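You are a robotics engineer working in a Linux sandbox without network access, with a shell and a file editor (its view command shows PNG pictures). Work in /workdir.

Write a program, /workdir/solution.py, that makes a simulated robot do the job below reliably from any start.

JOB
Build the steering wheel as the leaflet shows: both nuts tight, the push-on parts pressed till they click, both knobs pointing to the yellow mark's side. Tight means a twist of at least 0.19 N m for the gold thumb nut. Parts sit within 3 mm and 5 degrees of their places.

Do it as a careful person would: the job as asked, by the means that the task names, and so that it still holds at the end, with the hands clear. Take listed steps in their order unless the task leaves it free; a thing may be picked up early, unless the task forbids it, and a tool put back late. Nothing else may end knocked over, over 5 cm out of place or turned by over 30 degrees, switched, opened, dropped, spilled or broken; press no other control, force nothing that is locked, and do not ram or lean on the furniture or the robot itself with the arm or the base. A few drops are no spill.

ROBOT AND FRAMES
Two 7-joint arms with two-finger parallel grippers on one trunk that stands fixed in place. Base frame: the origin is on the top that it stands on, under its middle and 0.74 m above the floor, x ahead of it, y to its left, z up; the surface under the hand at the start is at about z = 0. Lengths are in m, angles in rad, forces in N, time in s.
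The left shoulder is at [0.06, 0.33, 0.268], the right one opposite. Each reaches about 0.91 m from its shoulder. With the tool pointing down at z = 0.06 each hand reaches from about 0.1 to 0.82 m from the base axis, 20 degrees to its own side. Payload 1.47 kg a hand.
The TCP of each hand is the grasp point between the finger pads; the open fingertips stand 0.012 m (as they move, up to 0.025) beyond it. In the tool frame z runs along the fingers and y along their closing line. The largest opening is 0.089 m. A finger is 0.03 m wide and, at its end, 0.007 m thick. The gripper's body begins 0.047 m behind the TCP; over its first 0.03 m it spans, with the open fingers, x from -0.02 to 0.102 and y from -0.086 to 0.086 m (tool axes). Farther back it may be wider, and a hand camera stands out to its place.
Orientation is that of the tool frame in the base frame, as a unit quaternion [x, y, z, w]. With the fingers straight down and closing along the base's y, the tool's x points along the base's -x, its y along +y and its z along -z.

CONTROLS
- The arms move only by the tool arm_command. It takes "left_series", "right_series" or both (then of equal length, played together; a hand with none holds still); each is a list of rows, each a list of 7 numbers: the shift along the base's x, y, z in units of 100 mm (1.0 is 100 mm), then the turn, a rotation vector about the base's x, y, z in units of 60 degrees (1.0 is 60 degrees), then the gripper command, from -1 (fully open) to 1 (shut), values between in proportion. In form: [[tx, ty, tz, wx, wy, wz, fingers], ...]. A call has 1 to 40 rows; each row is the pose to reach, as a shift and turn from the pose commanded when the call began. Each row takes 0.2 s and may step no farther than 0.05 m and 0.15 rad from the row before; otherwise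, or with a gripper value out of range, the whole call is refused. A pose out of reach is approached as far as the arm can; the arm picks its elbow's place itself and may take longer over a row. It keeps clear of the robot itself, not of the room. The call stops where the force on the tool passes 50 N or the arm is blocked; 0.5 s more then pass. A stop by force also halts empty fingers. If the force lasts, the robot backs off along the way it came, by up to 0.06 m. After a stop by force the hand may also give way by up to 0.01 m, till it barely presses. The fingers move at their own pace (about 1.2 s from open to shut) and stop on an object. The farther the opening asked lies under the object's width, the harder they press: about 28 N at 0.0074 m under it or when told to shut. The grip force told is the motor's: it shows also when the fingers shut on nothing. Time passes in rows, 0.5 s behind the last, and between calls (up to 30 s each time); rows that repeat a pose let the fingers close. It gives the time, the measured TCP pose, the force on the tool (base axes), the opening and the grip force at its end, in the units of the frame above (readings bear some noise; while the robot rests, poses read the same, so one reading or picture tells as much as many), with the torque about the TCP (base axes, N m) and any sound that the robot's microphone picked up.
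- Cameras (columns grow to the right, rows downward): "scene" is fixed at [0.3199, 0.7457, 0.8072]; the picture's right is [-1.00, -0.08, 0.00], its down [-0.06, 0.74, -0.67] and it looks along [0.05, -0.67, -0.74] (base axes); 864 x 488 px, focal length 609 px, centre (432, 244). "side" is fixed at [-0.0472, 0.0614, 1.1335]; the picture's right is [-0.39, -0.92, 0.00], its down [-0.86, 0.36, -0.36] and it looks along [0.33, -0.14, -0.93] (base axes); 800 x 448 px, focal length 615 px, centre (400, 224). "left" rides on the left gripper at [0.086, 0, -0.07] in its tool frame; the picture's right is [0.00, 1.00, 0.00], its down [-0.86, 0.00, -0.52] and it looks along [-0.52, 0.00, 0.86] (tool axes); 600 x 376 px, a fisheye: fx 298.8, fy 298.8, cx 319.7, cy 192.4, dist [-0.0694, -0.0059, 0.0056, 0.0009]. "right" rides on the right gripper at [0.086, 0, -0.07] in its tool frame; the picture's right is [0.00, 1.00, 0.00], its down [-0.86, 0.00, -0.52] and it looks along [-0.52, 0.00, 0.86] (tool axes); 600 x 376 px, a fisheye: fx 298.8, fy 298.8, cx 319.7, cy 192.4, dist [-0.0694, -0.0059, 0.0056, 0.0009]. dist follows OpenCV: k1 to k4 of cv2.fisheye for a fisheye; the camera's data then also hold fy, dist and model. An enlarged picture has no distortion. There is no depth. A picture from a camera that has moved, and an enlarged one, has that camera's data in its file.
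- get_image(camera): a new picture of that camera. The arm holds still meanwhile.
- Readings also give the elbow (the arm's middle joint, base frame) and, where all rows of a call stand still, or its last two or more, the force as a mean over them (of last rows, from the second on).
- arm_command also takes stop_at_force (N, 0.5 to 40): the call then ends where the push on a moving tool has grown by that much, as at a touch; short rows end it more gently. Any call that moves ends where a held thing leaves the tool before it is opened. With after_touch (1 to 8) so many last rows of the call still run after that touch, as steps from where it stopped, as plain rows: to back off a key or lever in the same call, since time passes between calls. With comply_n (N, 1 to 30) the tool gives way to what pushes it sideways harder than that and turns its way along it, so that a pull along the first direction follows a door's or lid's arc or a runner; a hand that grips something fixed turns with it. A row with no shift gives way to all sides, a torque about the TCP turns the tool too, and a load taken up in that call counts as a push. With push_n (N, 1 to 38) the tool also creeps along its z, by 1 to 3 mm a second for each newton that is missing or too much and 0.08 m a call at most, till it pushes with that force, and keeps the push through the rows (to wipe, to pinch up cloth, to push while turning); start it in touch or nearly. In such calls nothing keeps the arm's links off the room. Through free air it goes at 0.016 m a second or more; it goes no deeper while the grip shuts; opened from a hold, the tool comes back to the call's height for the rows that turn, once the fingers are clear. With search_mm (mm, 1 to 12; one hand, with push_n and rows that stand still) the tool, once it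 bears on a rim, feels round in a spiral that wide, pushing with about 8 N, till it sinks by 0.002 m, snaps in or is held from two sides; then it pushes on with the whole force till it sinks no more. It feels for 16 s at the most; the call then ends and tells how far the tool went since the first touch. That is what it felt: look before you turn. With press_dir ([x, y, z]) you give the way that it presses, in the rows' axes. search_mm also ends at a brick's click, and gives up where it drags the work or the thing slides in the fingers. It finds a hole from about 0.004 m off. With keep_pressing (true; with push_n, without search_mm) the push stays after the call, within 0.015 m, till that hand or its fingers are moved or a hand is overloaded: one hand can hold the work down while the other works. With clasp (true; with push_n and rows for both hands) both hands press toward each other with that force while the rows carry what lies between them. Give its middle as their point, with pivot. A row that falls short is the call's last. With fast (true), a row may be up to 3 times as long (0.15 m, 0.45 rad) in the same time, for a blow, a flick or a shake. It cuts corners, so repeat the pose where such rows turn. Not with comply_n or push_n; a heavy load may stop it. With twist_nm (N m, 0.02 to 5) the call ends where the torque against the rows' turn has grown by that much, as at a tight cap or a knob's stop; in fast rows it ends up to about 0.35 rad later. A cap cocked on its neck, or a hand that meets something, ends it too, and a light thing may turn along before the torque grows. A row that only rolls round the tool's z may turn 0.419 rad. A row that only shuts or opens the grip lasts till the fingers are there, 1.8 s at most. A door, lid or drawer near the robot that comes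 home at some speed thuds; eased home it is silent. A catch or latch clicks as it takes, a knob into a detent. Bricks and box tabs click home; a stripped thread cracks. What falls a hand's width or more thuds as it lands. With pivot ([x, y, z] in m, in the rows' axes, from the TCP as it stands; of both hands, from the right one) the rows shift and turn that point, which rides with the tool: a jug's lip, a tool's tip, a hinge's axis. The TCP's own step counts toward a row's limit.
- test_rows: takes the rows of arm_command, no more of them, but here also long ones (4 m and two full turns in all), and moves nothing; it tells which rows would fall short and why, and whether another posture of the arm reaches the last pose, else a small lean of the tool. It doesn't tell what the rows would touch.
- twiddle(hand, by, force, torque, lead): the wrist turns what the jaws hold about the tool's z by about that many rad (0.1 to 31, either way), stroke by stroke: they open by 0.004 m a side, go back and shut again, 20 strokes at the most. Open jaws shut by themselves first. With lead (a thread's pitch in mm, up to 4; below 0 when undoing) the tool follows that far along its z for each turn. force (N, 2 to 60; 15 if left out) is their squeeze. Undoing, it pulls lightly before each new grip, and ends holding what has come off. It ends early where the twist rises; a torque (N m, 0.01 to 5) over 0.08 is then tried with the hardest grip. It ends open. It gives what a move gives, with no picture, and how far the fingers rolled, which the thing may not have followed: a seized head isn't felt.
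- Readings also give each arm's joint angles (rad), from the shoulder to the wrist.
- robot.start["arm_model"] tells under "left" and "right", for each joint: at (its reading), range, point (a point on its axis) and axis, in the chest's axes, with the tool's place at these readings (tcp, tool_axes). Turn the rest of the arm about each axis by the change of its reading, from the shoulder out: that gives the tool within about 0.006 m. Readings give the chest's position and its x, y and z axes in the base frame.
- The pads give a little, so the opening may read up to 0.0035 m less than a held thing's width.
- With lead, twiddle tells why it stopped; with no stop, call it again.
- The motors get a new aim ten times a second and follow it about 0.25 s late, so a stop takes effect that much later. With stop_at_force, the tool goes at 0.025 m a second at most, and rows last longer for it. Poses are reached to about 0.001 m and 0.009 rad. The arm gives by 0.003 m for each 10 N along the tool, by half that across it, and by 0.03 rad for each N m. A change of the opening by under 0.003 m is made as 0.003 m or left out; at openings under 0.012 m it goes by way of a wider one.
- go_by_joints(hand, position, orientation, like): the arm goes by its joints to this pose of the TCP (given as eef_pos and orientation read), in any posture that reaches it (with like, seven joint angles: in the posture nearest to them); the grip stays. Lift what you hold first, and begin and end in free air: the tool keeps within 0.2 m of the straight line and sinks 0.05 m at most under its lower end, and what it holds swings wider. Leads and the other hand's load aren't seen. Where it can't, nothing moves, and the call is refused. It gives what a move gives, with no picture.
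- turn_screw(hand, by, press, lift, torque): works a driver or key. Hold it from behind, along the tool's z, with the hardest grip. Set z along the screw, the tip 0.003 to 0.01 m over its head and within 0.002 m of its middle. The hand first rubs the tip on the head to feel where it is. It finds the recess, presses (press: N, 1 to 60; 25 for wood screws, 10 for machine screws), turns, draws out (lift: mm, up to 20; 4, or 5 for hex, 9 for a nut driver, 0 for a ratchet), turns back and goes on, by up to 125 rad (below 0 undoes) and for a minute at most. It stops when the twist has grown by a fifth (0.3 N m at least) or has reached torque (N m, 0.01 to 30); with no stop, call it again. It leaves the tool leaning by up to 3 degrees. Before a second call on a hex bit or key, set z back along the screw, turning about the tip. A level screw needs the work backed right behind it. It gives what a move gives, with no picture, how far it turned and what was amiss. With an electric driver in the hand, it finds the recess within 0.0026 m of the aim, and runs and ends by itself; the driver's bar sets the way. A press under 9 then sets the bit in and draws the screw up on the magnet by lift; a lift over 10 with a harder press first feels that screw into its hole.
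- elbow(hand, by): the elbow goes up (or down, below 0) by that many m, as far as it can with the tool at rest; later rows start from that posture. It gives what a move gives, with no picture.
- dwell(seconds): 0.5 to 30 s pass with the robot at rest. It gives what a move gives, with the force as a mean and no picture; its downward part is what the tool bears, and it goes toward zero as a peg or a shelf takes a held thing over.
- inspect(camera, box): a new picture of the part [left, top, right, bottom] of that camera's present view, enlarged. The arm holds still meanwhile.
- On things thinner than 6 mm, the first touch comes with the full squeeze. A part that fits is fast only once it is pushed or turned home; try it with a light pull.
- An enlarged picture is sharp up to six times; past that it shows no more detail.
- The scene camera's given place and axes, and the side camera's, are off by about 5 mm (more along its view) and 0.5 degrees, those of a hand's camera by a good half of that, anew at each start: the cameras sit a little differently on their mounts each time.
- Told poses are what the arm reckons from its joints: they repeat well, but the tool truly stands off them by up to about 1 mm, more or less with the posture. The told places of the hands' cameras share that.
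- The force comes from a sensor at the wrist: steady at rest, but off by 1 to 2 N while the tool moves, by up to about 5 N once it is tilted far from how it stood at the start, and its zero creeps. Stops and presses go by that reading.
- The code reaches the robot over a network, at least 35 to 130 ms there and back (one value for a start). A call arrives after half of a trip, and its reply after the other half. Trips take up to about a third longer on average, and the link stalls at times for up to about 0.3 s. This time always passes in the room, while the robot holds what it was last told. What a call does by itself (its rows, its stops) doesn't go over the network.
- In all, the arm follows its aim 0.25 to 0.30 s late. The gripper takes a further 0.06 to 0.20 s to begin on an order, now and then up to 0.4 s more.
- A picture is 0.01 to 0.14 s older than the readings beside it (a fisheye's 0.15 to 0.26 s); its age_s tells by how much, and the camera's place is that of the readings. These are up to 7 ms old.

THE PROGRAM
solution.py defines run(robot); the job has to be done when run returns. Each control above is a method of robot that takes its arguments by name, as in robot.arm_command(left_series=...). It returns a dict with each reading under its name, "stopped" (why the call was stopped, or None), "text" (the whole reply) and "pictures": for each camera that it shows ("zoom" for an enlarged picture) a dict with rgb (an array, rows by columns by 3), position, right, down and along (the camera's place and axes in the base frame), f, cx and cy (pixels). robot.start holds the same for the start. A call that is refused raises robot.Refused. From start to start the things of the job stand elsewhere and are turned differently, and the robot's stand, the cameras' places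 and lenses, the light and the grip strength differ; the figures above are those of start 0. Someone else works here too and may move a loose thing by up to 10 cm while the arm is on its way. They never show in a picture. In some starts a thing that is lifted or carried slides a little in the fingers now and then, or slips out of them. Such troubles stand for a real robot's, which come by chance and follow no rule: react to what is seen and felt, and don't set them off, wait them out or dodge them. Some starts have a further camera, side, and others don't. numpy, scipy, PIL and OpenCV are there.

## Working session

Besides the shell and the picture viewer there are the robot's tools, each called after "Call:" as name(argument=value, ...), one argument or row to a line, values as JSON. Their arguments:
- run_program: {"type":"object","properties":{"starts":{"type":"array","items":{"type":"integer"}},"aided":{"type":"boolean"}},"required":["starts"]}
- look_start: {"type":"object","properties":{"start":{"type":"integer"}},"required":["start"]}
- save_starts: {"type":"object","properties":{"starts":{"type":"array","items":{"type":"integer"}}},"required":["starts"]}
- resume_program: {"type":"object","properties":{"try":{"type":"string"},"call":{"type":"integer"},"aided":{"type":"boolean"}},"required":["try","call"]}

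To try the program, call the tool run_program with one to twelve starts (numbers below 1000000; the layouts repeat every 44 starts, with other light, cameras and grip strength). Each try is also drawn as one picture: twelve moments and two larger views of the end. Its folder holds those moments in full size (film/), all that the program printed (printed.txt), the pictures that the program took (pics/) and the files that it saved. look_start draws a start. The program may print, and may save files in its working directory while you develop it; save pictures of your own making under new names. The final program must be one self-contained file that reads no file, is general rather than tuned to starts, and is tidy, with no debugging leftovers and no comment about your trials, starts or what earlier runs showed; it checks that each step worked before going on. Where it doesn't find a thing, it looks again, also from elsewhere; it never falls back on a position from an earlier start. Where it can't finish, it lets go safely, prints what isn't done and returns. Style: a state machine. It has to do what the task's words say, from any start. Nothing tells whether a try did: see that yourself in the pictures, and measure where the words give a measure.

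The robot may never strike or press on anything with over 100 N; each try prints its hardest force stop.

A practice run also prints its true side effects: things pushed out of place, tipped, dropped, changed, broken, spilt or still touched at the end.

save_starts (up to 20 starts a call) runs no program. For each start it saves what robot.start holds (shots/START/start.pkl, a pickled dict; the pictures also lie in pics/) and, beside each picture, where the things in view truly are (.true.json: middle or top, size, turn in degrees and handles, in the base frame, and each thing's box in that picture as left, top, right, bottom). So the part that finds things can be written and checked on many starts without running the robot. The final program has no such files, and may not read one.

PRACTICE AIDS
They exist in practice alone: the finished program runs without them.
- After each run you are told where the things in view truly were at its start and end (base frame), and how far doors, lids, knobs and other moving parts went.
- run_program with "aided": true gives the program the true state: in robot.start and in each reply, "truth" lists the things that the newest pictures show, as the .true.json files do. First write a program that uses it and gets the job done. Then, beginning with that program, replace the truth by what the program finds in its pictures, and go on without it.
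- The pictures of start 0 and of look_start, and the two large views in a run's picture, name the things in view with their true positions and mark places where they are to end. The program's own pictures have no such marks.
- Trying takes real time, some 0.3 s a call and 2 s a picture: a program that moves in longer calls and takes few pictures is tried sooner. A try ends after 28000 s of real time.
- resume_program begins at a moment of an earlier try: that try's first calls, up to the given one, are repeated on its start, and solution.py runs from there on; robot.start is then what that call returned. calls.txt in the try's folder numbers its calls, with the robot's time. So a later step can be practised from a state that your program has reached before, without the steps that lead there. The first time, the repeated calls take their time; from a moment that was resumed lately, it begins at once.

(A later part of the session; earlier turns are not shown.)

```bash
cd /workdir && cat src/60_planner.py
```

```text
# ---------------------------------------------------------------- planning

HOVER = 0.09                # a hand looks at a part from this far above its grasp
LEAD_IN = 0.026             # the last stretch of its way down
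PAD = 14.8 * MM             # half a finger's width
LEAST_ROOM = 1 * MM
SAG = 8 * MM                # a load may slide down this far in the fingers on its way
BERTH = 0.06                # the arms keep this far from each other
EASY = 5                    # a part is moved elsewhere first if mounting it from where it lies costs more
IDLE_COST = 4               # of moving a tipped part without turning it


@dataclass
class Grasp:
    """How one arm takes a part, and where it lets go of it: on its seat, or on a free spot of the table."""
    arm: Arm
    grip: np.ndarray        # the tool in the part's frame
    width: float            # of the part between the fingers
    opening: float
    goal: np.ndarray        # the tool where it lets go
    turn: float             # the part's turn on its seat; None on the table
    cost: float


def grip_pose(pinch, closing, swing, slide, depth):
    """The tool in the part's frame, swung about its closing line, with the fingertips at depth past the pinch."""
    axes = tool_axes(closing - np.pi / 2, swing)
    return make_pose(np.array(pinch.middle) * MM + axes @ (slide, 0, depth - fingertip(pinch.width * MM)), axes)


def closings(part):
    """The headings, in the part's frame, of the closing lines that can be used on it as it lies."""
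    pinch, up = part.kind.pinch, part.body.pose[2, :3]
    if pinch.closing is None and abs(up[2]) > 0.95:
        return np.arange(0, FULL, 15 * DEG)
    first = heading(up) + np.pi / 2 if pinch.closing is None else pinch.closing
    return np.array([first, first + HALF])


def fit_pad(kind, closing, swing, floors):
    """Slides and depths for swung fingers, and how deep the pinch then lies inside the pads; the best cover first.
    A floor is a direction in the part's frame in which the table will lie, with the room to leave above it."""
    pinch, axes = kind.pinch, tool_axes(closing - np.pi / 2, swing)
    middle, level = np.array(pinch.middle) * MM, tool_axes(closing - np.pi / 2)
    slides, depths = np.arange(-12, 13, 3) * MM, np.full(9, 8 * MM)
    for down, room in floors:
        lowest = ((kind.model.corners - middle) @ down).max()
        floor = middle[2] - (pinch.ledge + 2) * MM if pinch.ledge else lowest - room
        across, sideways, along = down @ axes
        corner = slides * across + PAD * abs(across) + (pinch.width / 2 + 14) * MM * abs(sideways)
        depths = np.minimum(depths, (floor - corner) / along)
    grid = np.linspace(-MM, MM, 7)
    patch = np.array([(u * pinch.patch[0], 0, v * pinch.patch[1]) for u in grid for v in grid]) @ level.T @ axes
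    inside = np.minimum(PAD - abs(patch[:, 0] - slides[:, None]), depths[:, None] - patch[:, 2])
    order = (1e-3 * abs(slides) - np.clip(inside, 0, 5 * MM).mean(1)).argsort()
    return np.c_[slides, depths, inside.max(1)][order]


def endings(kind, level, lies):
    """The tilts about the closing line at which a part that lies at this tilt may be let go, each with a cost.
    It need not be turned all the way to its next rest, for it falls onto that by itself."""
    if abs(lies) < 40 * DEG:
        return [(0, 0.0)]
    across, height = np.ptp(kind.model.corners @ level, axis=0)[::2]
    if abs(lies) < 135 * DEG:
        short = np.sign(lies) * 0.5 * np.arctan2(across, height)
        return [(0, 0.0), (0.3, short / 2), (0.7, short)]
    short = 0.5 * np.arctan2(height, across)
    return [(cost, side * (np.pi / 2 + share * short)) for side in (-1, 1)
            for cost, share in ((0, 0), (0.3, 1), (0.9, 1.6))]


def leaning_grips(part):
    """The ways to take a part and lay it down upright, or nearer to that: the cost, the grip, the width between
    the fingers and the tool's last lean. Where it lies on other things, there are shallow grips too."""
    kind, down = part.kind, -part.body.pose[2, :3]
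    rooms = np.array([2, 6, 10, 14] if part.body.raised and not kind.pinch.ledge else [2]) * MM
    for closing, room in itertools.product(closings(part), rooms):
        level = tool_axes(closing - np.pi / 2)
        lies = np.arctan2(down @ level[:, 0], down @ level[:, 2])
        for extra, ends in endings(kind, level, lies) if abs(down @ level[:, 1]) < 0.6 else ():
            floors = [(down, room), (tool_axes(closing - np.pi / 2, ends)[:, 2], -1 * MM)]
            turn = wrap(lies - ends)
            leans, choices = (np.arange(-35, 61, 5), 1) if abs(turn) > 40 * DEG else (np.arange(-30, 61, 15), None)
            for lean in leans[(leans + turn / DEG > -36) & (leans + turn / DEG < 61)] * DEG:
                for rank, (slide, depth, bite) in enumerate(fit_pad(kind, closing, lies + lean, floors)[:choices]):
                    if bite > 2.5 * MM:
                        weakness = np.interp(bite / MM, (2.5, 4.5, 7), (2.6, 0.75, 0))
                        cost = extra + 1.2 * (rank > 0) + weakness + 30 * (room - rooms[0])
                        grip = grip_pose(kind.pinch, closing, lies + lean, slide, depth)
                        yield cost + 0.5 * max(abs(lean), abs(lean + turn)), grip, kind.pinch.width * MM, lean + turn


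def moving_grips(part):
    """The same for a part that is only moved. It is taken as a box that stands upright: across any side that fits
    between the fingers, and anywhere along it."""
    body, extra = part.body, IDLE_COST * (part.body.tilt > 40 * DEG)
    along = max(body.pose[:3, :3].T[::-1], key=lambda axis: round(norm(axis[:2]), 1))
    for yaw in heading(along) + np.array([0, HALF / 2]):
        frame = make_pose(body.footing, rot(Z * yaw))
        width, length, height = np.ptp(apply(inverse(frame) @ body.pose, body.model.corners), axis=0) / MM
        box = Model(block(None, 0, 0, width, length, 0, height))
        patch = (0, 0) if part.kind.pinch.closing is None else (min(length / 2 - 3, 12), height / 2 - 1)
        offsets = [0, *[side * run for run in np.arange(25, length / 2 - 5, 15) for side in (-1, 1)]]
        for offset in offsets if width < 62 else ():
            boxed = replace(part.kind, model=box, pinch=Pinch((0, offset, height / 2), width, patch, (), 0))
            for cost, grip, _, lean in leaning_grips(Part(boxed, Body(box, frame))):
                yield extra + cost + 0.3 + 0.03 * abs(offset), inverse(body.pose) @ frame @ grip, width * MM, lean


def crowding(room):
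    return 2 * (1 - np.clip(room / AMPLE, 0, 1)) ** 3


@dataclass
class Station:
    """A pose that a hand can come down to: its cost, the opening to come with and the joints above it."""
    cost: float
    opening: float
    joints: np.ndarray


class Planner:
    def __init__(self, world, arms):
        self.world, self.arms = world, arms

    def other(self, arm):
        return self.arms[1 - self.arms.index(arm)]

    @staticmethod
    def arm_body(arm, joints, margin=0.0):
        balls = (arm.chain.balls(joints, whole=True) + (0, 0, 0, margin)) / MM
        return Body(Model(*[block(None, x, y, 2 * r, 2 * r, z - r, z + r, r) for x, y, z, r in balls]), np.eye(4))

    def parking(self, arm):
        """Where an idle arm waits: raised, and swung outward as far as the room allows."""
        shoulder = arm.chain.shoulder
        for swing, radius in itertools.product(np.sign(shoulder[1]) * np.arange(60, -16, -15) * DEG, (0.38, 0.25)):
            pose = at_height(make_pose(shoulder + rot(Z * swing) @ X * radius, tool_axes(swing + HALF)), 0.48)
            if self.world.walls and self.world.walls.distance(pose[:3, 3]) > 0.15:
                break
        return pose

    def surroundings(self, part):
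        """For each arm, all that it must keep clear of while it handles the part."""
        parked = {arm: self.arm_body(arm, arm.chain.solve(self.parking(arm)), BERTH) for arm in self.arms}
        return {arm: self.world.obstacles(part) + [parked[self.other(arm)]] for arm in self.arms}

    # Single poses

    def way_up(self, pose, height):
        """A pose on the way up from this one: first in the plane of the pads, or by the stand along the fingers."""
        back = -pose[:3, 2] if self.world.stand.distance(pose[:3, 3]) < 0.04 else unit(Z - pose[:3, 1] * pose[2, 1])
        return moved(pose, back * min(height, LEAD_IN) + Z * max(height - LEAD_IN, 0))

    def station(self, arm, pose, openings, obstacles):
        low = arm.chain.solve(pose)
        if low is None:
            return None
        near, rated = [body for body in obstacles if body.distance(pose[:3, 3]) < 0.25], []
        shifts = {height: (self.way_up(pose, height) - pose)[:, 3] for height in (0, LEAD_IN, 0.06, HOVER)}
        for opening in openings:
            balls = placed(hand_balls(round(opening / MM)), pose)
            room = min(AMPLE, (balls[:, 2] - balls[:, 3])[balls[:, 3] > 0].min())
            for height, body in itertools.product(shifts, near):
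                if room >= LEAST_ROOM and (not height or body.model.span > 0.1):
                    room = min(room, body.clearance(balls[::3 if height else 1] + shifts[height]))
            if room >= LEAST_ROOM:
                rated.append((crowding(room) + 40 * (openings[0] - opening), opening))
            if room > 6 * MM:
                break
        high = arm.chain.solve(self.way_up(pose, HOVER), low) if rated else None
        if high is None or abs(high - low).max() > 1:
            return None
        limb = np.vstack([arm.chain.balls(low), arm.chain.balls(high)])
        room = min(body.clearance(limb) for body in obstacles if body.model.span > 0.1)
        strain = max(0, 0.4 - min(arm.chain.leeway(low), arm.chain.leeway(high)))
        strain += max(0, max(abs(low[6]), abs(high[6])) - 2.4)
        strain += 40 * max(0, 0.28 - norm(pose[:2, 3] - self.other(arm).chain.shoulder[:2]))
        return Station(min(rated)[0] + crowding(room) + 2 * strain, min(rated)[1], high) if room >= LEAST_ROOM else None

    def pickup(self, arm, part, grip, width, obstacles):
        pose = part.body.pose @ grip
        found = self.station(arm, pose, width + np.array([16, 10, 6]) * MM, obstacles)
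        if found:
            found.cost += 2.5 * sum(apart(pose, tried) < 0.03 and angle_between(pose, tried) < 25 * DEG
                                    for tried in part.failed)
        return found

    # Whole moves

    def mounting(self, part, seat, obstacles, arms):
        """The best way to take the part as it lies and set it on its seat with the tool upright, or None."""
        kind, pinch, best = part.kind, part.kind.pinch, None
        if part.body.tilt > 40 * DEG:
            return None
        slides = [0, -8 * MM, 8 * MM] if kind.fastening == 'press' else [0]
        ends = np.array([part.body.middle, self.world.wheel.middle])
        styles = [(100 * abs(slide) + 0.5 * rank + norm((ends - arm.chain.shoulder)[:, :2]).sum(), slide, tip, arm)
                  for slide in slides for rank, tip in enumerate(pinch.tips) for arm in arms]
        for extra, slide, tip, arm in sorted(styles, key=lambda style: style[0]):
            if best and best.cost < extra + 0.6:
                break
            arrivals = {}
            for closing in closings(part):
                grip = grip_pose(pinch, closing, 0, slide, (pinch.middle[2] - tip) * MM)
                start = self.pickup(arm, part, grip, pinch.width * MM, obstacles[arm])
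                turns = np.arange(0, FULL, kind.period) if kind.period else np.arange(0, FULL, 30 * DEG) - closing
                for turn in turns if start else ():
                    key, goal = round((closing + turn) / DEG) % 360, self.world.seat_pose(kind, seat, turn) @ grip
                    if key not in arrivals:
                        arrivals[key] = self.station(arm, goal, [(pinch.width + 5) * MM], obstacles[arm])
                    end = arrivals[key]
                    cost = end and extra + start.cost + end.cost + 0.1 * abs(end.joints - start.joints).max()
                    if end and (not best or cost < best.cost):
                        best = Grasp(arm, grip, pinch.width * MM, start.opening, goal, turn, cost)
        return best

    def shifting(self, part, seat, obstacles, arms, grips, foresight):
        """A way to lay the part down elsewhere, by one of these grips, so that it can be taken better; or None.
        Foresight is the number of further moves that are checked."""
        starts = []
        for (cost, grip, width, lean), arm in itertools.product(sorted(grips, key=lambda option: option[0]), arms):
            if len(starts) > 5 and cost > min(start[0] for start in starts):
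                break
            start = self.pickup(arm, part, grip, width, obstacles[arm])
            if start:
                cost += start.cost + norm(part.body.middle[:2] - arm.chain.shoulder[:2])
                starts.append((cost, arm, grip, width, start.opening, lean))
        for cost, arm, grip, width, opening, lean in sorted(starts, key=lambda start: start[0])[:8]:
            for body in self.landings(arm, part, grip, width, lean, obstacles[arm]):
                laid = Part(part.kind, self.fallen(part.kind, body))
                if not foresight or self.workable(laid, seat, obstacles, arm, foresight - 1):
                    return Grasp(arm, grip, width, opening, body.pose @ grip, None, cost)
        return None

    def workable(self, part, seat, obstacles, arm, foresight):
        """Whether the arm could with ease mount the part as it lies or, if it is tipped, turn it."""
        if part.body.tilt < 40 * DEG:
            way = self.mounting(part, seat, obstacles, [arm])
        else:
            way = self.shifting(part, seat, obstacles, [arm], leaning_grips(part), foresight)
        return way and way.cost < (EASY if way.turn is not None else IDLE_COST)

    @staticmethod
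    def fallen(kind, body):
        """The part on the table in the rest that is nearest to how it is turned."""
        up = body.pose[2, :3]
        sides = [rot(rest)[2] for rest in kind.rests]
        if kind.pinch.closing is None and norm(up[:2]) > 0.1:
            sides.append(unit(up * (1, 1, 0)))
        side = body.pose[:3, :3] @ max(sides, key=lambda side: side @ up)
        tipping = np.cross(side, Z)
        tipping *= np.arccos(np.clip(side[2], -1, 1)) / (norm(tipping) + 1e-12)
        return body.at(kind.model.resting(rot(tipping) @ body.pose[:3, :3], body.middle * (1, 1, 0)))

    def putting_back(self, arm, part):
        """A way to lay the load on the table as it is held, or None."""
        grip, held, lean = inverse(arm.load.pose), Part(part.kind, arm.held), tool_angles(arm.pose)[1]
        body = next(self.landings(arm, held, grip, arm.gap, lean, self.surroundings(part)[arm]), None)
        return body and Grasp(arm, grip, arm.gap, arm.gap, body.pose @ grip, None, 0.0)

    def landings(self, arm, part, grip, width, lean, obstacles):
        """The part as it would stand on free spots of the table, held at this lean; the handiest first."""
        model, yaw = part.kind.model, tool_angles(part.body.pose @ grip)[0]
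        points = np.pad(FLOOR[::10, ::10].reshape(-1, 2), ((0, 0), (0, 1)))
        reach = norm(points[:, :2] - arm.chain.shoulder[:2])
        points = points[(reach > 0.27) & (reach < 0.56) & self.world.on_table(points, 0.07 + model.span)]
        room = np.min([body.distance(points + Z * 0.01) for body in obstacles], 0) - model.span
        costs = np.where(room > 0.02, norm(points - part.body.middle) + 6 * np.maximum(0.08 - room, 0), np.inf)
        for _ in range(6):
            if costs.min(initial=np.inf) == np.inf:
                return
            spot, choices = points[costs.argmin()], []
            costs[norm(points - spot) < 0.06] = np.inf
            for turn in np.arange(-HALF, HALF, 30 * DEG):
                body = Body(model, model.resting(tool_axes(yaw + turn, lean) @ grip[:3, :3].T, spot))
                found = self.station(arm, body.pose @ grip, [width + 12 * MM], obstacles)
                if found:
                    choices.append((found.cost + 0.15 * abs(turn), body))
            yield from (body for _, body in sorted(choices, key=lambda choice: choice[0])[:3])

    def best(self, part, seat):
        obstacles = self.surroundings(part)
        direct = self.mounting(part, seat, obstacles, self.arms)
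        if direct and (direct.cost < EASY or self.world.at_seat(part, seat)):
            return direct
        grips, foresight = [*leaning_grips(part), *moving_grips(part)], int(not part.body.raised)
        return (self.shifting(part, seat, obstacles, self.arms, grips, foresight) or direct
                or self.shifting(part, seat, obstacles, self.arms, grips, 0))

    # Ways through the air

    def in_transit(self, arm, part, berth):
        """The hand and its load as balls in the tool frame, and all that they must keep clear of."""
        balls, idle = hand_balls(round(arm.gap / MM))[::3], self.other(arm)
        if arm.load:
            skin = apply(arm.load.pose, arm.load.model.skin)
            skin = np.pad(skin[::1 + len(skin) // 300], ((0, 0), (0, 1)))
            balls = np.vstack([balls, skin, skin + (0, 0, SAG, 0)])
        return balls, self.world.obstacles(part) + [self.arm_body(idle, idle.joints, berth)]

    @staticmethod
    def is_free(arm, joints, margin, balls, obstacles, lift=0.0):
        tool = arm.chain.frames(joints)[0]
        hand, limb = placed(balls, tool) + (0, 0, lift, 0), arm.chain.balls(joints) + (0, 0, lift, 0)
        return hand[:, 2].min() > 0.01 + margin and all(
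            body.clearance(hand) > margin and (body.model.span < 0.1 or body.clearance(limb) > 0)
            for body in obstacles if body.model.span > 0.1 or norm(body.middle - tool[:3, 3]) < 0.3)

    @staticmethod
    def sweep(first, last):
        """The postures between two by which to check the way, each with the room to keep: less near the ends."""
        count = int(abs((last - first) * (2, 2, 1, 2, 1, 1, 1)).max() / 0.1) + 2
        return [(first + (last - first) * step / count, min(3 * step - 2, 3 * (count - step) - 2, 10) * MM)
                for step in range(1, count)]

    @staticmethod
    def drawn_in(arm, pose):
        """A pose on the way to or from this one, at an easy reach and with the tool upright."""
        outward = (pose[:3, 3] - arm.chain.shoulder) * (1, 1, 0)
        yaw = heading(outward) + HALF + np.clip(wrap(tool_angles(pose)[0] - heading(outward) - HALF), -2.4, 2.4)
        return at_height(make_pose(arm.chain.shoulder + 0.24 * unit(outward), tool_axes(yaw)), max(pose[2, 3], 0.16))

    def travel(self, arm, goal, part=None):
        """Takes the hand through the air to the goal, and tells whether there was a way."""
        if norm((arm.aim - goal)[:3, 3]) < 0.01 and angle_between(arm.aim, goal) < 10 * DEG:
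            arm.move(goal)
            return True
        for height, postures in itertools.islice(self.routes(arm, goal, part), 6):
            try:
                arm.move(at_height(arm.aim, max(arm.aim[2, 3], height)), CAREFUL)
                for joints in postures:
                    arm.swing(joints)
            except arm.robot.Refused:
                continue
            arm.move(goal, CAREFUL)
            return True
        return False

    def routes(self, arm, goal, part):
        """Ways from the arm's place to over the goal: a height to rise to, and the postures to swing through."""
        for berth, detours in itertools.product((BERTH, 0), ((), (0,), (1,), (0, 1))):
            balls, obstacles = self.in_transit(arm, part, berth)
            for height in (0.08, 0.14, 0.19, 0.26, 0.36):
                ends = [at_height(pose, max(pose[2, 3], height)) for pose in (arm.aim, goal)]
                stops = [self.drawn_in(arm, ends[end]) for end in detours] + [ends[1]]
                joints = [arm.joints if height <= arm.aim[2, 3] else arm.chain.solve(ends[0], arm.joints)]
                joints += [arm.chain.solve(pose) for pose in stops]
                legs = list(zip(joints, joints[1:]))
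                if all(posture is not None for posture in joints) and all(
                        self.is_free(arm, *step, balls, obstacles) for leg in legs for step in self.sweep(*leg)):
                    yield height, [posture for leg in legs for posture in self.stages(arm, *leg)]

    def stages(self, arm, first, last):
        """The postures at which a swing has to stop, so that the tool keeps near to a straight line between them."""
        places = np.array([arm.chain.frames(joints)[0][:3, 3] for joints in np.linspace(first, last, 7)])
        stray = norm(places - np.linspace(places[0], places[-1], 7)).max()
        if stray < 0.12 and places[:, 2].min() > places[[0, -1], 2].min() - 0.03:
            return [last]
        return self.stages(arm, first, (first + last) / 2) + self.stages(arm, (first + last) / 2, last)

    def low_route(self, arm, goal, part):
        """Poses that carry a load to the goal no higher than is needed; None where it takes a swing of the joints."""
        balls, obstacles = self.in_transit(arm, part, BERTH / 2)
        ends = [arm.chain.solve(arm.aim, arm.joints), arm.chain.solve(goal)]
        if ends[0] is None or ends[1] is None:
            return None
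        poses, heights = [arm.aim], [0]
        for joints, margin in self.sweep(*ends):
            poses.append(arm.chain.frames(joints)[0])
            free = (z for z in np.arange(min(arm.aim[2, 3], goal[2, 3]), 0.2, 0.012)
                    if self.is_free(arm, joints, margin, balls, obstacles, z - poses[-1][2, 3]))
            heights.append(next(free, None))
            if heights[-1] is None:
                return None
        poses, heights = poses + [goal], np.array(heights + [0])
        heights = np.max([heights, np.roll(heights, 1), np.roll(heights, -1)], 0)
        heights[[0, -1]] = np.maximum(heights[[0, -1]], (arm.aim[2, 3], goal[2, 3]))
        runs = np.cumsum([0] + [apart(*pair) + 0.03 * angle_between(*pair) for pair in zip(poses, poses[1:])])
        heights = (heights - 1.5 * abs(runs[:, None] - runs)).max(1)
        return [at_height(pose, height) for pose, height in zip(poses, heights)] + [goal]
```

```bash
cd /workdir && cat src/50_arm.py src/28_kinds.py src/90_dev.py; cat build.sh x/quick.py
```

```text
# ---------------------------------------------------------------- the arms

WIDEST = 0.0888
ROW_TURN = 0.14
BRISK, CAREFUL, GENTLE, CREEP = 0.045, 0.03, 0.012, 0.002


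class Dropped(Exception):
    """The held part has left the fingers."""


class Blocked(Exception):
    """A move met something, fell short or has no free way."""


class Chain:
    """An arm's kinematics. Postures are sought with the elbow up, in the upright plane through the shoulder."""

    def __init__(self, start, side, tool):
        model, chest = start['arm_model'][side], np.array(start['chest axes'])
        self.zero, self.limits, self.tool = np.array(model['at']), np.array(model['range']), tool
        self.axes = np.array([unit(axis) for axis in np.array(model['axis']) @ chest])
        self.points = np.array(model['point']) @ chest + start['chest position']
        self.shoulder = self.points[0]

    def frames(self, joints):
        """The tool's pose, and each joint's axis and a point on it."""
        turning, shift, axes, points = np.eye(3), np.zeros(3), [], []
        for axis, point, angle in zip(self.axes, self.points, joints - self.zero):
            axes.append(turning @ axis)
            points.append(turning @ point + shift)
            turning = turning @ rot(axis * angle)
            shift = points[-1] - turning @ point
        return make_pose(shift, turning) @ self.tool, np.array(axes), np.array(points)

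    def solve(self, pose, seed=None):
        """The joint angles for a pose, near the seed if there is one; None where they don't keep within the limits."""
        wrist = pose[:3, 3] - 0.25 * pose[:3, 2] - self.shoulder
        if norm(wrist) > 0.75:
            return None
        roll = wrap(tool_angles(pose)[0] - heading(wrist) - np.pi) * np.sign(self.axes[6, 2])
        joints = np.array([heading(wrist) * np.sign(self.axes[0, 2]), 0, 0, 2, 0, 1.2, roll] if seed is None else seed)
        free = [0, 1, 3, 4, 5, 6]
        for _ in range(25):
            tool, axes, points = self.frames(joints)
            error = np.concatenate([(pose - tool)[:3, 3], 0.3 * cv2.Rodrigues(pose[:3, :3] @ tool[:3, :3].T)[0][:, 0]])
            if norm(error) < 1e-4:
                joints[6] = wrap(joints[6])
                return joints if self.leeway(joints) > 0 else None
            slopes = np.hstack([np.cross(axes, tool[:3, 3] - points), 0.3 * axes])[free].T
            step = np.linalg.solve(slopes.T @ slopes + 1e-4 * np.eye(6), slopes.T @ error)
            joints[free] += step * min(1, 0.6 / abs(step).max())
        return None

    def leeway(self, joints):
        """How far the joints are from their limits and from the stretched arm, less a margin."""
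        room = np.minimum(joints - self.limits[:, 0], self.limits[:, 1] - joints) - (0.2, 0.1, 0, 0.02, 0.2, 0.1, 0.1)
        return min(room.min(), joints[3] - 0.72)

    def balls(self, joints, whole=False):
        """Balls round the wrist and the forearm; if whole, round the upper arm and the hand too."""
        tool, axes, points = self.frames(joints)
        wrist, flange, back = points[4], points[6], -tool[:3, 2]
        forearm = axes[4] * np.sign(axes[4] @ (points[3] - wrist))
        balls = [(*(wrist + forearm * run), 0.055) for run in np.arange(0, 0.35, 0.055)]
        balls += [(*(flange + back * run), 0.048) for run in (0.03, 0.07, 0.11)]
        if whole:
            balls += [(*point, 0.065) for point in np.linspace(points[1], points[3], 5)]
            balls += [(*apply(tool, point), 0.075) for point in ((0, 0.02, -0.04), (0, -0.02, -0.04), (0.05, 0, -0.1))]
        return np.array(balls)


class Arm:
    """One arm with its gripper and camera. Both arms share the robot's latest readings."""

    def __init__(self, robot, readings, side):
        self.robot, self.readings, self.side = robot, readings, side
        self.aim, self.opening = self.pose, self.gap
        self.chain = Chain(robot.start, side, self.pose)
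        self.lens = View(robot.start['pictures'][side], blockers=[self.hand]).carried(inverse(self.pose))
        self.eye_error, self.table_hue, self.load = np.zeros(3), None, None
        self.sounds, self.at_rest = set(), True

    @property
    def pose(self):
        axes = Rotation.from_quat(self.readings[f'{self.side}_orientation']).as_matrix()
        return make_pose(self.readings[f'{self.side}_eef_pos'], axes)

    @property
    def gap(self):
        return self.readings[f'{self.side}_finger_gap']

    @property
    def joints(self):
        return np.array(self.readings[f'{self.side}_joint angles'])

    @property
    def hand(self):
        return Body(hand_model(self.gap), self.pose)

    @property
    def held(self):
        """The load, which is kept in the tool frame, as it stands in the base frame."""
        return self.load.at(self.pose @ self.load.pose)

    def call(self, control, **arguments):
        reply = getattr(self.robot, control)(**arguments)
        self.readings.update(reply)
        self.sounds.update(word for word in ('snap', 'thud') if word in reply['text'].partition('heard:')[2])
        self.at_rest = control == 'dwell'
        return reply

    def rows(self, poses):
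        fingers = np.clip(1 - 2 * self.opening / WIDEST, -1, 1)
        rows = [(*(pose - self.aim)[:3, 3] * 10, *rotvec(pose[:3, :3] @ self.aim[:3, :3].T) / (60 * DEG), fingers)
                for pose in poses]
        return {f'{self.side}_series': np.array(rows).tolist()}

    def reaches(self, poses):
        return 'every row is in reach' in self.robot.test_rows(**self.rows(poses))['text']

    def conclude(self, reply, goal, by_feel=False):
        """Takes stock after a move. Unless it went by feel, it has to have arrived."""
        miss = max(norm((self.pose - goal)[:3, 3]), 0.1 * angle_between(self.pose, goal))
        self.aim = self.pose if reply['stopped'] or miss > 2 * MM else goal
        if self.load and (self.gap < 6 * MM or 'left the tool' in (reply['stopped'] or '')):
            raise Dropped
        if not by_feel and (reply['stopped'] or miss > 14 * MM):
            raise Blocked

    def command(self, poses, **feel):
        reply = self.call('arm_command', **self.rows(poses), **feel)
        self.conclude(reply, self.pose if 'push_n' in feel else poses[-1], bool(feel))
        return reply

    def follow(self, poses, step=BRISK, **feel):
        """Goes through the poses along straight lines, in rows no longer than step."""
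        rows, last = [], self.aim
        for pose in poses:
            count = int(max(norm((pose - last)[:3, 3]) / step, angle_between(last, pose) / ROW_TURN)) + 1
            rows += [between(last, pose, (row + 1) / count) for row in range(count)]
            last = pose
        while True:
            count = len(list(itertools.takewhile(lambda row: angle_between(self.aim, row) < 3, rows[:40])))
            reply, rows = self.command(rows[:count], **feel), rows[count:]
            if not rows or reply['stopped']:
                return reply

    def move(self, pose, step=BRISK):
        if not np.allclose(pose, self.aim, atol=2e-4):
            self.follow([pose], step)

    def rise(self, height, step=CAREFUL):
        self.move(moved(self.aim, Z * height), step)

    def touch(self, pose, force=3, step=CREEP):
        """Goes toward the pose until it meets something; tells whether it did."""
        return bool(self.follow([pose], step, stop_at_force=force)['stopped'])

    def push(self, force, slant=0.0, **feel):
        """Presses down. The arm yields outward under a load, which a slant toward its shoulder makes up for."""
        outward = unit((self.aim[:3, 3] - self.chain.shoulder) * (1, 1, 0))
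        return self.command([self.aim] * 3, push_n=force, press_dir=(-Z - slant * outward).tolist(), **feel)

    def shove(self, height, count=1):
        """A step up or down from a touch or a press, which leaves the arm short of its aim."""
        reply = self.call('arm_command', **self.rows([moved(self.aim, Z * height)] * count))
        self.conclude(reply, self.pose, by_feel=True)

    def withdraw(self, height):
        top = moved(self.pose, Z * height)
        self.shove(0.03)
        self.move(at_height(self.aim, max(top[2, 3], self.aim[2, 3])), CAREFUL)

    def tug(self):
        """Pulls lightly at what the fingers hold, and tells whether that is fast."""
        low = self.aim
        fast = self.touch(moved(low, Z * 5 * MM), 5)
        if fast:
            self.move(low)
        return fast

    def grip(self, opening):
        if abs(opening - self.opening) > 1 * MM:
            self.opening = opening
            self.command([self.aim])

    def release(self, spare=6 * MM):
        self.load = None
        self.grip(min(self.gap + spare, WIDEST))

    def swing(self, joints):
        """Goes by the joints to this posture."""
        pose = self.chain.frames(joints)[0]
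        reply = self.call('go_by_joints', hand=self.side, position=pose[:3, 3].tolist(), like=joints.tolist(),
                          orientation=Rotation.from_matrix(pose[:3, :3]).as_quat().tolist())
        self.conclude(reply, pose)

    def twiddle(self, **arguments):
        self.load = None
        reply = self.call('twiddle', hand=self.side, **arguments)
        self.aim, self.opening = self.pose, self.gap
        return reply

    def view(self, picture):
        return View(picture, self.pose[:3, :3] @ self.eye_error, [self.hand], self.table_hue)

    def come_to_rest(self):
        """Waits out the age of a picture, so that it shows the present pose."""
        if not self.at_rest:
            self.conclude(self.call('dwell', seconds=0.5), self.aim, by_feel=True)

    def look(self):
        self.come_to_rest()
        return self.view(self.robot.get_image(camera=self.side)['pictures'][self.side])

    def zoom(self, point, radius):
        """An enlarged picture of what lies within the radius round the point."""
        self.come_to_rest()
        lens = self.lens.carried(self.pose)
        half = int(np.clip(radius * lens.scale(point), 50, lens.size.min() // 2))
        middle = np.clip(lens.project(point), half, lens.size - half).astype(int)
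        box = [*(middle - half).tolist(), *(middle + half).tolist()]
        return self.view(self.robot.inspect(camera=self.side, box=box)['pictures']['zoom'])

    def calibrate(self):
        """Measures how the camera really sits on its mount, from where it shows the open fingers."""
        self.grip(0.055)
        view = self.zoom(apply(self.pose, Z * 0.008), 0.07)
        view.blockers = []
        hand = Body(hand_model(self.gap + 1 * MM), self.pose)
        match = fit(view, hand, doubts(4, 4, 0.01, 0.01), 5 * MM, axes=self.pose[:3, :3])
        if match.holds(0.4, 0.2):
            self.eye_error -= apply(inverse(self.pose), match.body.pose[:3, 3])


# ---------------------------------------------------------------- the parts and the leaflet's steps

@dataclass(frozen=True)
class Pinch:
    """The feature that the fingers take, in mm and in the part's own frame."""
    middle: tuple
    width: float
    patch: tuple                # how far its faces reach from the middle: along the pads, and upward
    tips: tuple                 # heights for the fingertips while the part is set in, the best first
    closing: float = None       # the heading of the closing line; None on a round part
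    ledge: float = 0.0          # the fingers stay this far above the part's foot


@dataclass(frozen=True, eq=False)
class Kind:
    name: str
    model: Model
    tint: tuple                 # brightness, red and blue against the table, as logarithms
    blob: float                 # about half its breadth in mm
    rests: tuple                # the turns from upright that it can lie in
    period: float               # the turn after which it fits its seat again; 0 for any
    pinch: Pinch
    seats: tuple                # its places on the wheel in mm
    foot: float                 # the height of its foot in mm when it is home,
    rim: float                  # and when it stands on its seat's rim instead
    fastening: str
    pointer: bool = False       # whether it is round, and only a stripe tells how it is turned


UPRIGHT = (np.zeros(3),)
ROUND_RESTS = (*UPRIGHT, X * np.pi / 2, X * np.pi)
BOX_RESTS = (*ROUND_RESTS, X * -np.pi / 2)
FULL, HALF = 2 * np.pi, np.pi


def cap_kind(colour, tint, seat):
    return Kind(f'{colour} cap', cap_model(colour), tint, 10, ROUND_RESTS, 0,
                Pinch((0, 0, 6), 19, (0, 5.5), (3.5, 5.5)), (seat,), 71, 77, 'press')


def knob_kind(colour, tint, seat):
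    return Kind(f'{colour} knob', knob_model(colour), tint, 11, ROUND_RESTS, FULL,
                Pinch((0, 0, 8), 20, (0, 7.5), (4.5, 7)), (seat,), 71, 77, 'press', pointer=True)


KINDS = [
    Kind('circuit board', BOARD, (-0.71, -0.39, -0.37), 50, UPRIGHT, FULL,
         Pinch((0, 4, 7), 11.9, (17, 4.5), (3.5,), np.pi / 2, 2), ((0, 0),), 50, 75, 'lay'),
    Kind('light bar', BAR, (-0.19, 0.18, 0.04), 12, BOX_RESTS, HALF,
         Pinch((0, 0, 10), 56, (5, 9.5), (7, 10, 13.5), 0), ((0, 44),), 52, 60, 'press'),
    Kind('display', DISPLAY, (-0.5, 0.12, -0.05), 24, (*BOX_RESTS, Y * np.pi / 2, Y * -np.pi / 2), FULL,
         Pinch((0, 0, 10), 58, (20, 9.5), (7, 10, 12.5), 0), ((0, 12),), 52, 62, 'press'),
    Kind('face plate', FACE, (-0.1, 0.14, 0.01), 56, UPRIGHT, FULL,
         Pinch((0, -33, 9), 26, (0, 5.5), (4.5, 7.5), np.pi / 2, 3), ((0, 0),), 66, 75, 'lay'),
    Kind('thumb nut', NUT, (-0.3, 0.38, -0.73), 12, ROUND_RESTS, 0,
         Pinch((0, 0, 9.5), 23.2, (0, 4.5), (7.5,)), tuple(STUDS), 69, 75, 'screw'),
    knob_kind('orange', (-0.22, 0.66, -0.5), (-35, -33)),
    knob_kind('purple', (-0.27, 0.46, 0.54), (35, -33)),
    cap_kind('red', (-0.55, 1.19, -0.04), (-58, 36)),
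    cap_kind('yellow', (0.0, 0.33, -0.95), (-58, 0)),
    cap_kind('green', (-0.48, -0.32, -0.42), (58, 36)),
    cap_kind('blue', (-0.4, -0.18, 0.49), (58, 0)),
    Kind('hand grip', GRIP, (-0.79, 1.18, -0.03), 18, (*UPRIGHT, Y * np.pi / 2, Y * np.pi), HALF,
         Pinch((0, 0, 9), 28.5, (45, 7), (4, 7), 0), ((-118, 0), (118, 0)), 46, 54, 'press'),
]
BOARD_KIND, FACE_KIND = KINDS[0], KINDS[3]




# ---------------------------------------------------------------- development hook
import pickle as _pk, time as _tm, os as _os, traceback as _tb
np.set_printoptions(suppress=True, linewidth=220, precision=1)
DEV = dict(stop=None, log=None, n=0, job=None, truth={}, t0=_tm.time(), depth=0)
_NAMES = {'circuit board':'board','light bar':'light bar','display':'display','face plate':'face','thumb nut':'nut','orange knob':'orange','purple knob':'purple','red cap':'red button','yellow cap':'yellow','green cap':'green button','blue cap':'blue','hand grip':'grip'}
_MODELS = {id(k.model): k.name for k in KINDS}; _MODELS.update({id(WHEEL): 'wheel', id(LEAFLET): 'leaflet', id(STAND): 'stand'})
_NAMES.update(wheel='wheel', leaflet='leaflet')
def _p(*a):
    if DEV['log'] is None: DEV['log'] = open('log.txt', 'w')
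    print(*a, file=DEV['log'], flush=True)
def _tr(name, near):
    L = [t for t in DEV['truth'].get('now', []) if _NAMES.get(name, '?') in t['name']]
    return min(L, key=lambda t: norm(np.array(t['centre']) - near)) if L else None
def _vs(body):
    name = _MODELS.get(id(body.model), 'other'); c = body.middle
    if name == 'wheel': c = apply(body.pose, (0, .002, .044))
    if name == 'leaflet': c = apply(body.pose, (0, .162, 0))
    s = f'{name} {c*1e3} y{heading(body.pose[:3,0])/DEG:.1f} t{body.tilt/DEG:.1f}'
    t = _tr(name, c)
    if t: s += f" ERR {(c-t['centre'])*1e3} y{wrap(heading(body.pose[:3,0])-t['yaw']*DEG)/DEG:.1f} T{t['tilt']}"
    return s
def _pack(b): return (_MODELS.get(id(b.model)) or b.model, b.pose)
class _Robot:
    def __init__(s, r): s.r = r; s.start = r.start; s.Refused = r.Refused
    def __getattr__(s, name):
        def f(**k):
            DEV['n'] += 1
            try: r = getattr(s.r, name)(**k)
            except s.r.Refused as e: DEV['n'] -= 1; _p('    REFUSED', name, e); raise
            if 'truth' in r: DEV['truth']['now'] = r['truth']
            if name in ('get_image', 'inspect'):
                for p in r['pictures'].values(): p['call'] = DEV['n']
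                return r
            if name == 'test_rows':
                if 'every row' not in r['text']: _p('    test', r['text'][:250])
                return r
            if name == 'dwell': return r
            if name == 'twiddle': _p('    keys', [a for a in r if not a.startswith(('left', 'right'))])
            h = k.get('hand') or ('left' if 'left_series' in k else 'right')
            P = make_pose(r[h+'_eef_pos'], Rotation.from_quat(r[h+'_orientation']).as_matrix()); y, l = tool_angles(P)
            x = [z[:150] for z in r['text'].split('\n') if not z.startswith(('left_', 'right_', 'clock', 'chest', 'stops so far', 'left joints', 'right joints'))]
            o = {a: b for a, b in k.items() if a in ('push_n', 'search_mm', 'stop_at_force', 'twist_nm')}
            _p(f"    {DEV['n']} t{r['clock']:.0f} {name[:4]}{len(k.get(h+'_series', []))} {h[0]} {P[:3,3]*1e3} y{y/DEG:.1f} l{l/DEG:.1f} g{r[h+'_finger_gap']*1e3:.1f} F{np.array(r[h+'_force'])} q{np.array(r[h+'_joint angles'])}", o or '', *x)
            return r
        return f
def _hook():
    g = globals()
    v0 = Arm.view
    def view(self, picture):
        v = v0(self, picture); v.call = picture.get('call'); v.cam = {k: x for k, x in picture.items() if k != 'rgb'}; v.raw = picture['rgb']; return v
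    Arm.view = view
    def wrapfit(name):
        f0 = g[name]
        def f(view, *a, **k):
            DEV['depth'] += 1
            try: m = f0(view, *a, **k)
            finally: DEV['depth'] -= 1
            if DEV['depth'] == 0:
                _p(f"      {name} #{view.call} sh{m.share:.2f} su{m.support:.2f} ev{m.evidence*1e3:.0f}", _vs(m.body))
                _os.makedirs('fits', exist_ok=True); fn = f'fits/{view.call:04d}.png'
                if not _os.path.exists(fn): cv2.imwrite(fn, np.asarray(view.raw)[..., ::-1])
                pk = lambda x: _pack(x.body) if isinstance(x, Match) else _pack(x) if isinstance(x, Body) else x.name if isinstance(x, Kind) else [pk(y) for y in x] if isinstance(x, list) else x
                pk2 = lambda x: (x[0] if isinstance(x[0], str) else None, x[1]) if isinstance(x, tuple) else [pk2(y) for y in x] if isinstance(x, list) else x
                job = DEV['job']; arm = min(job.arms, key=lambda a: norm(a.pose[:3, 3] - view.eye))
                with open('fits/all.pkl', 'ab') as o:
                    _pk.dump(dict(fn=name, call=view.call, cam=view.cam, eye=view.eye, hue=view.table_hue, tool=arm.pose, gap=arm.gap, state=DEV.get('state'), args=pk2(pk(list(a))), result=pk2(pk(m.body)), truth=DEV['truth'].get('now')), o)
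            return m
        g[name] = f
    for n in ('fit', 'pinpoint', 'settle', 'locate', 'recognise', 'in_fingers', 'askew'): wrapfit(n)
    r0 = rests
    def rs(view, kind, *a):
        DEV['depth'] += 1
        try: ms = r0(view, kind, *a)
        finally: DEV['depth'] -= 1
        if DEV['depth'] == 0 and a[-1]:
            m = foremost(ms); _p(f"      rests #{view.call} sh{m.share:.2f} su{m.support:.2f} ev{m.evidence*1e3:.0f}", _vs(m.body))
        return ms
    g['rests'] = rs
    p0 = pointing
    def pt(view, knob):
        b = p0(view, knob); _p('      pointing', _vs(b)); return b
    g['pointing'] = pt
    n0 = Scout.take_note
    def tn(self, view, kind, match):
        k = len(self.world.missing(kind)); n0(self, view, kind, match)
        if len(self.world.missing(kind)) < k: _p('      NOTED', _vs(match.body))
    Scout.take_note = tn
    h0 = hue_fits
    def hf(view, kind, body):
        r = h0(view, kind, body)
        if not r and body.model is kind.model: _p('      hue fails', kind.name)
        return r
    g['hue_fits'] = hf
    b0 = Planner.best
    def best(self, part, seat):
        t = _tm.time(); w = b0(self, part, seat)
        _p('   plan', w and f"{w.arm.side} cost {w.cost:.1f} turn {w.turn} open {w.opening*1e3:.0f} from {np.array(tool_angles(part.body.pose@w.grip))/DEG} to {w.goal[:3,3]*1e3} {np.array(tool_angles(w.goal))/DEG}", f'{_tm.time()-t:.1f}s'); return w
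    Planner.best = best
    def wrapstate(st):
        f0 = getattr(Job, st.name.lower())
        def f(self):
            DEV['job'] = self; DEV['state'] = st.name
            _p(f"== {st.name} {self.part and self.kind.name} {self.seat} t{self.arm.readings['clock']:.0f} real {_tm.time()-DEV['t0']:.0f}")
            if DEV['stop'] and st is not State.FINISH:
                r = DEV['stop'](self, st)
                if r: return r
            try: r = f0(self)
            except (Blocked, Dropped) as e:
                _p('   RAISED', type(e).__name__, [f'{x.name}:{x.lineno}' for x in _tb.extract_tb(e.__traceback__)][1:]); raise
            if st is State.SURVEY:
                _p('   eye', [a.eye_error * 1e3 for a in self.arms], 'missing', [p.kind.name for p in self.world.parts if not p.body], self.world.extent and self.world.extent[1:])
            return r
        setattr(Job, st.name.lower(), f)
    for st in State:
        if st is not State.DONE: wrapstate(st)
_hook()
_run = run
def run(robot):
    DEV['t0'] = _tm.time()
    try: _run(_Robot(robot))
    except Exception:
        _p(_tb.format_exc()); print(_tb.format_exc()[-600:])
#!/bin/bash
# build.sh final | dev [extra.py]
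cd /workdir
if [ "$1" = final ]; then cat src/[1-8]*.py > solution.py; else cat src/[1-9]*.py $2 > solution.py; fi
python3 -c "import solution" && wc -l solution.py

MOST_TRIES = 9
```

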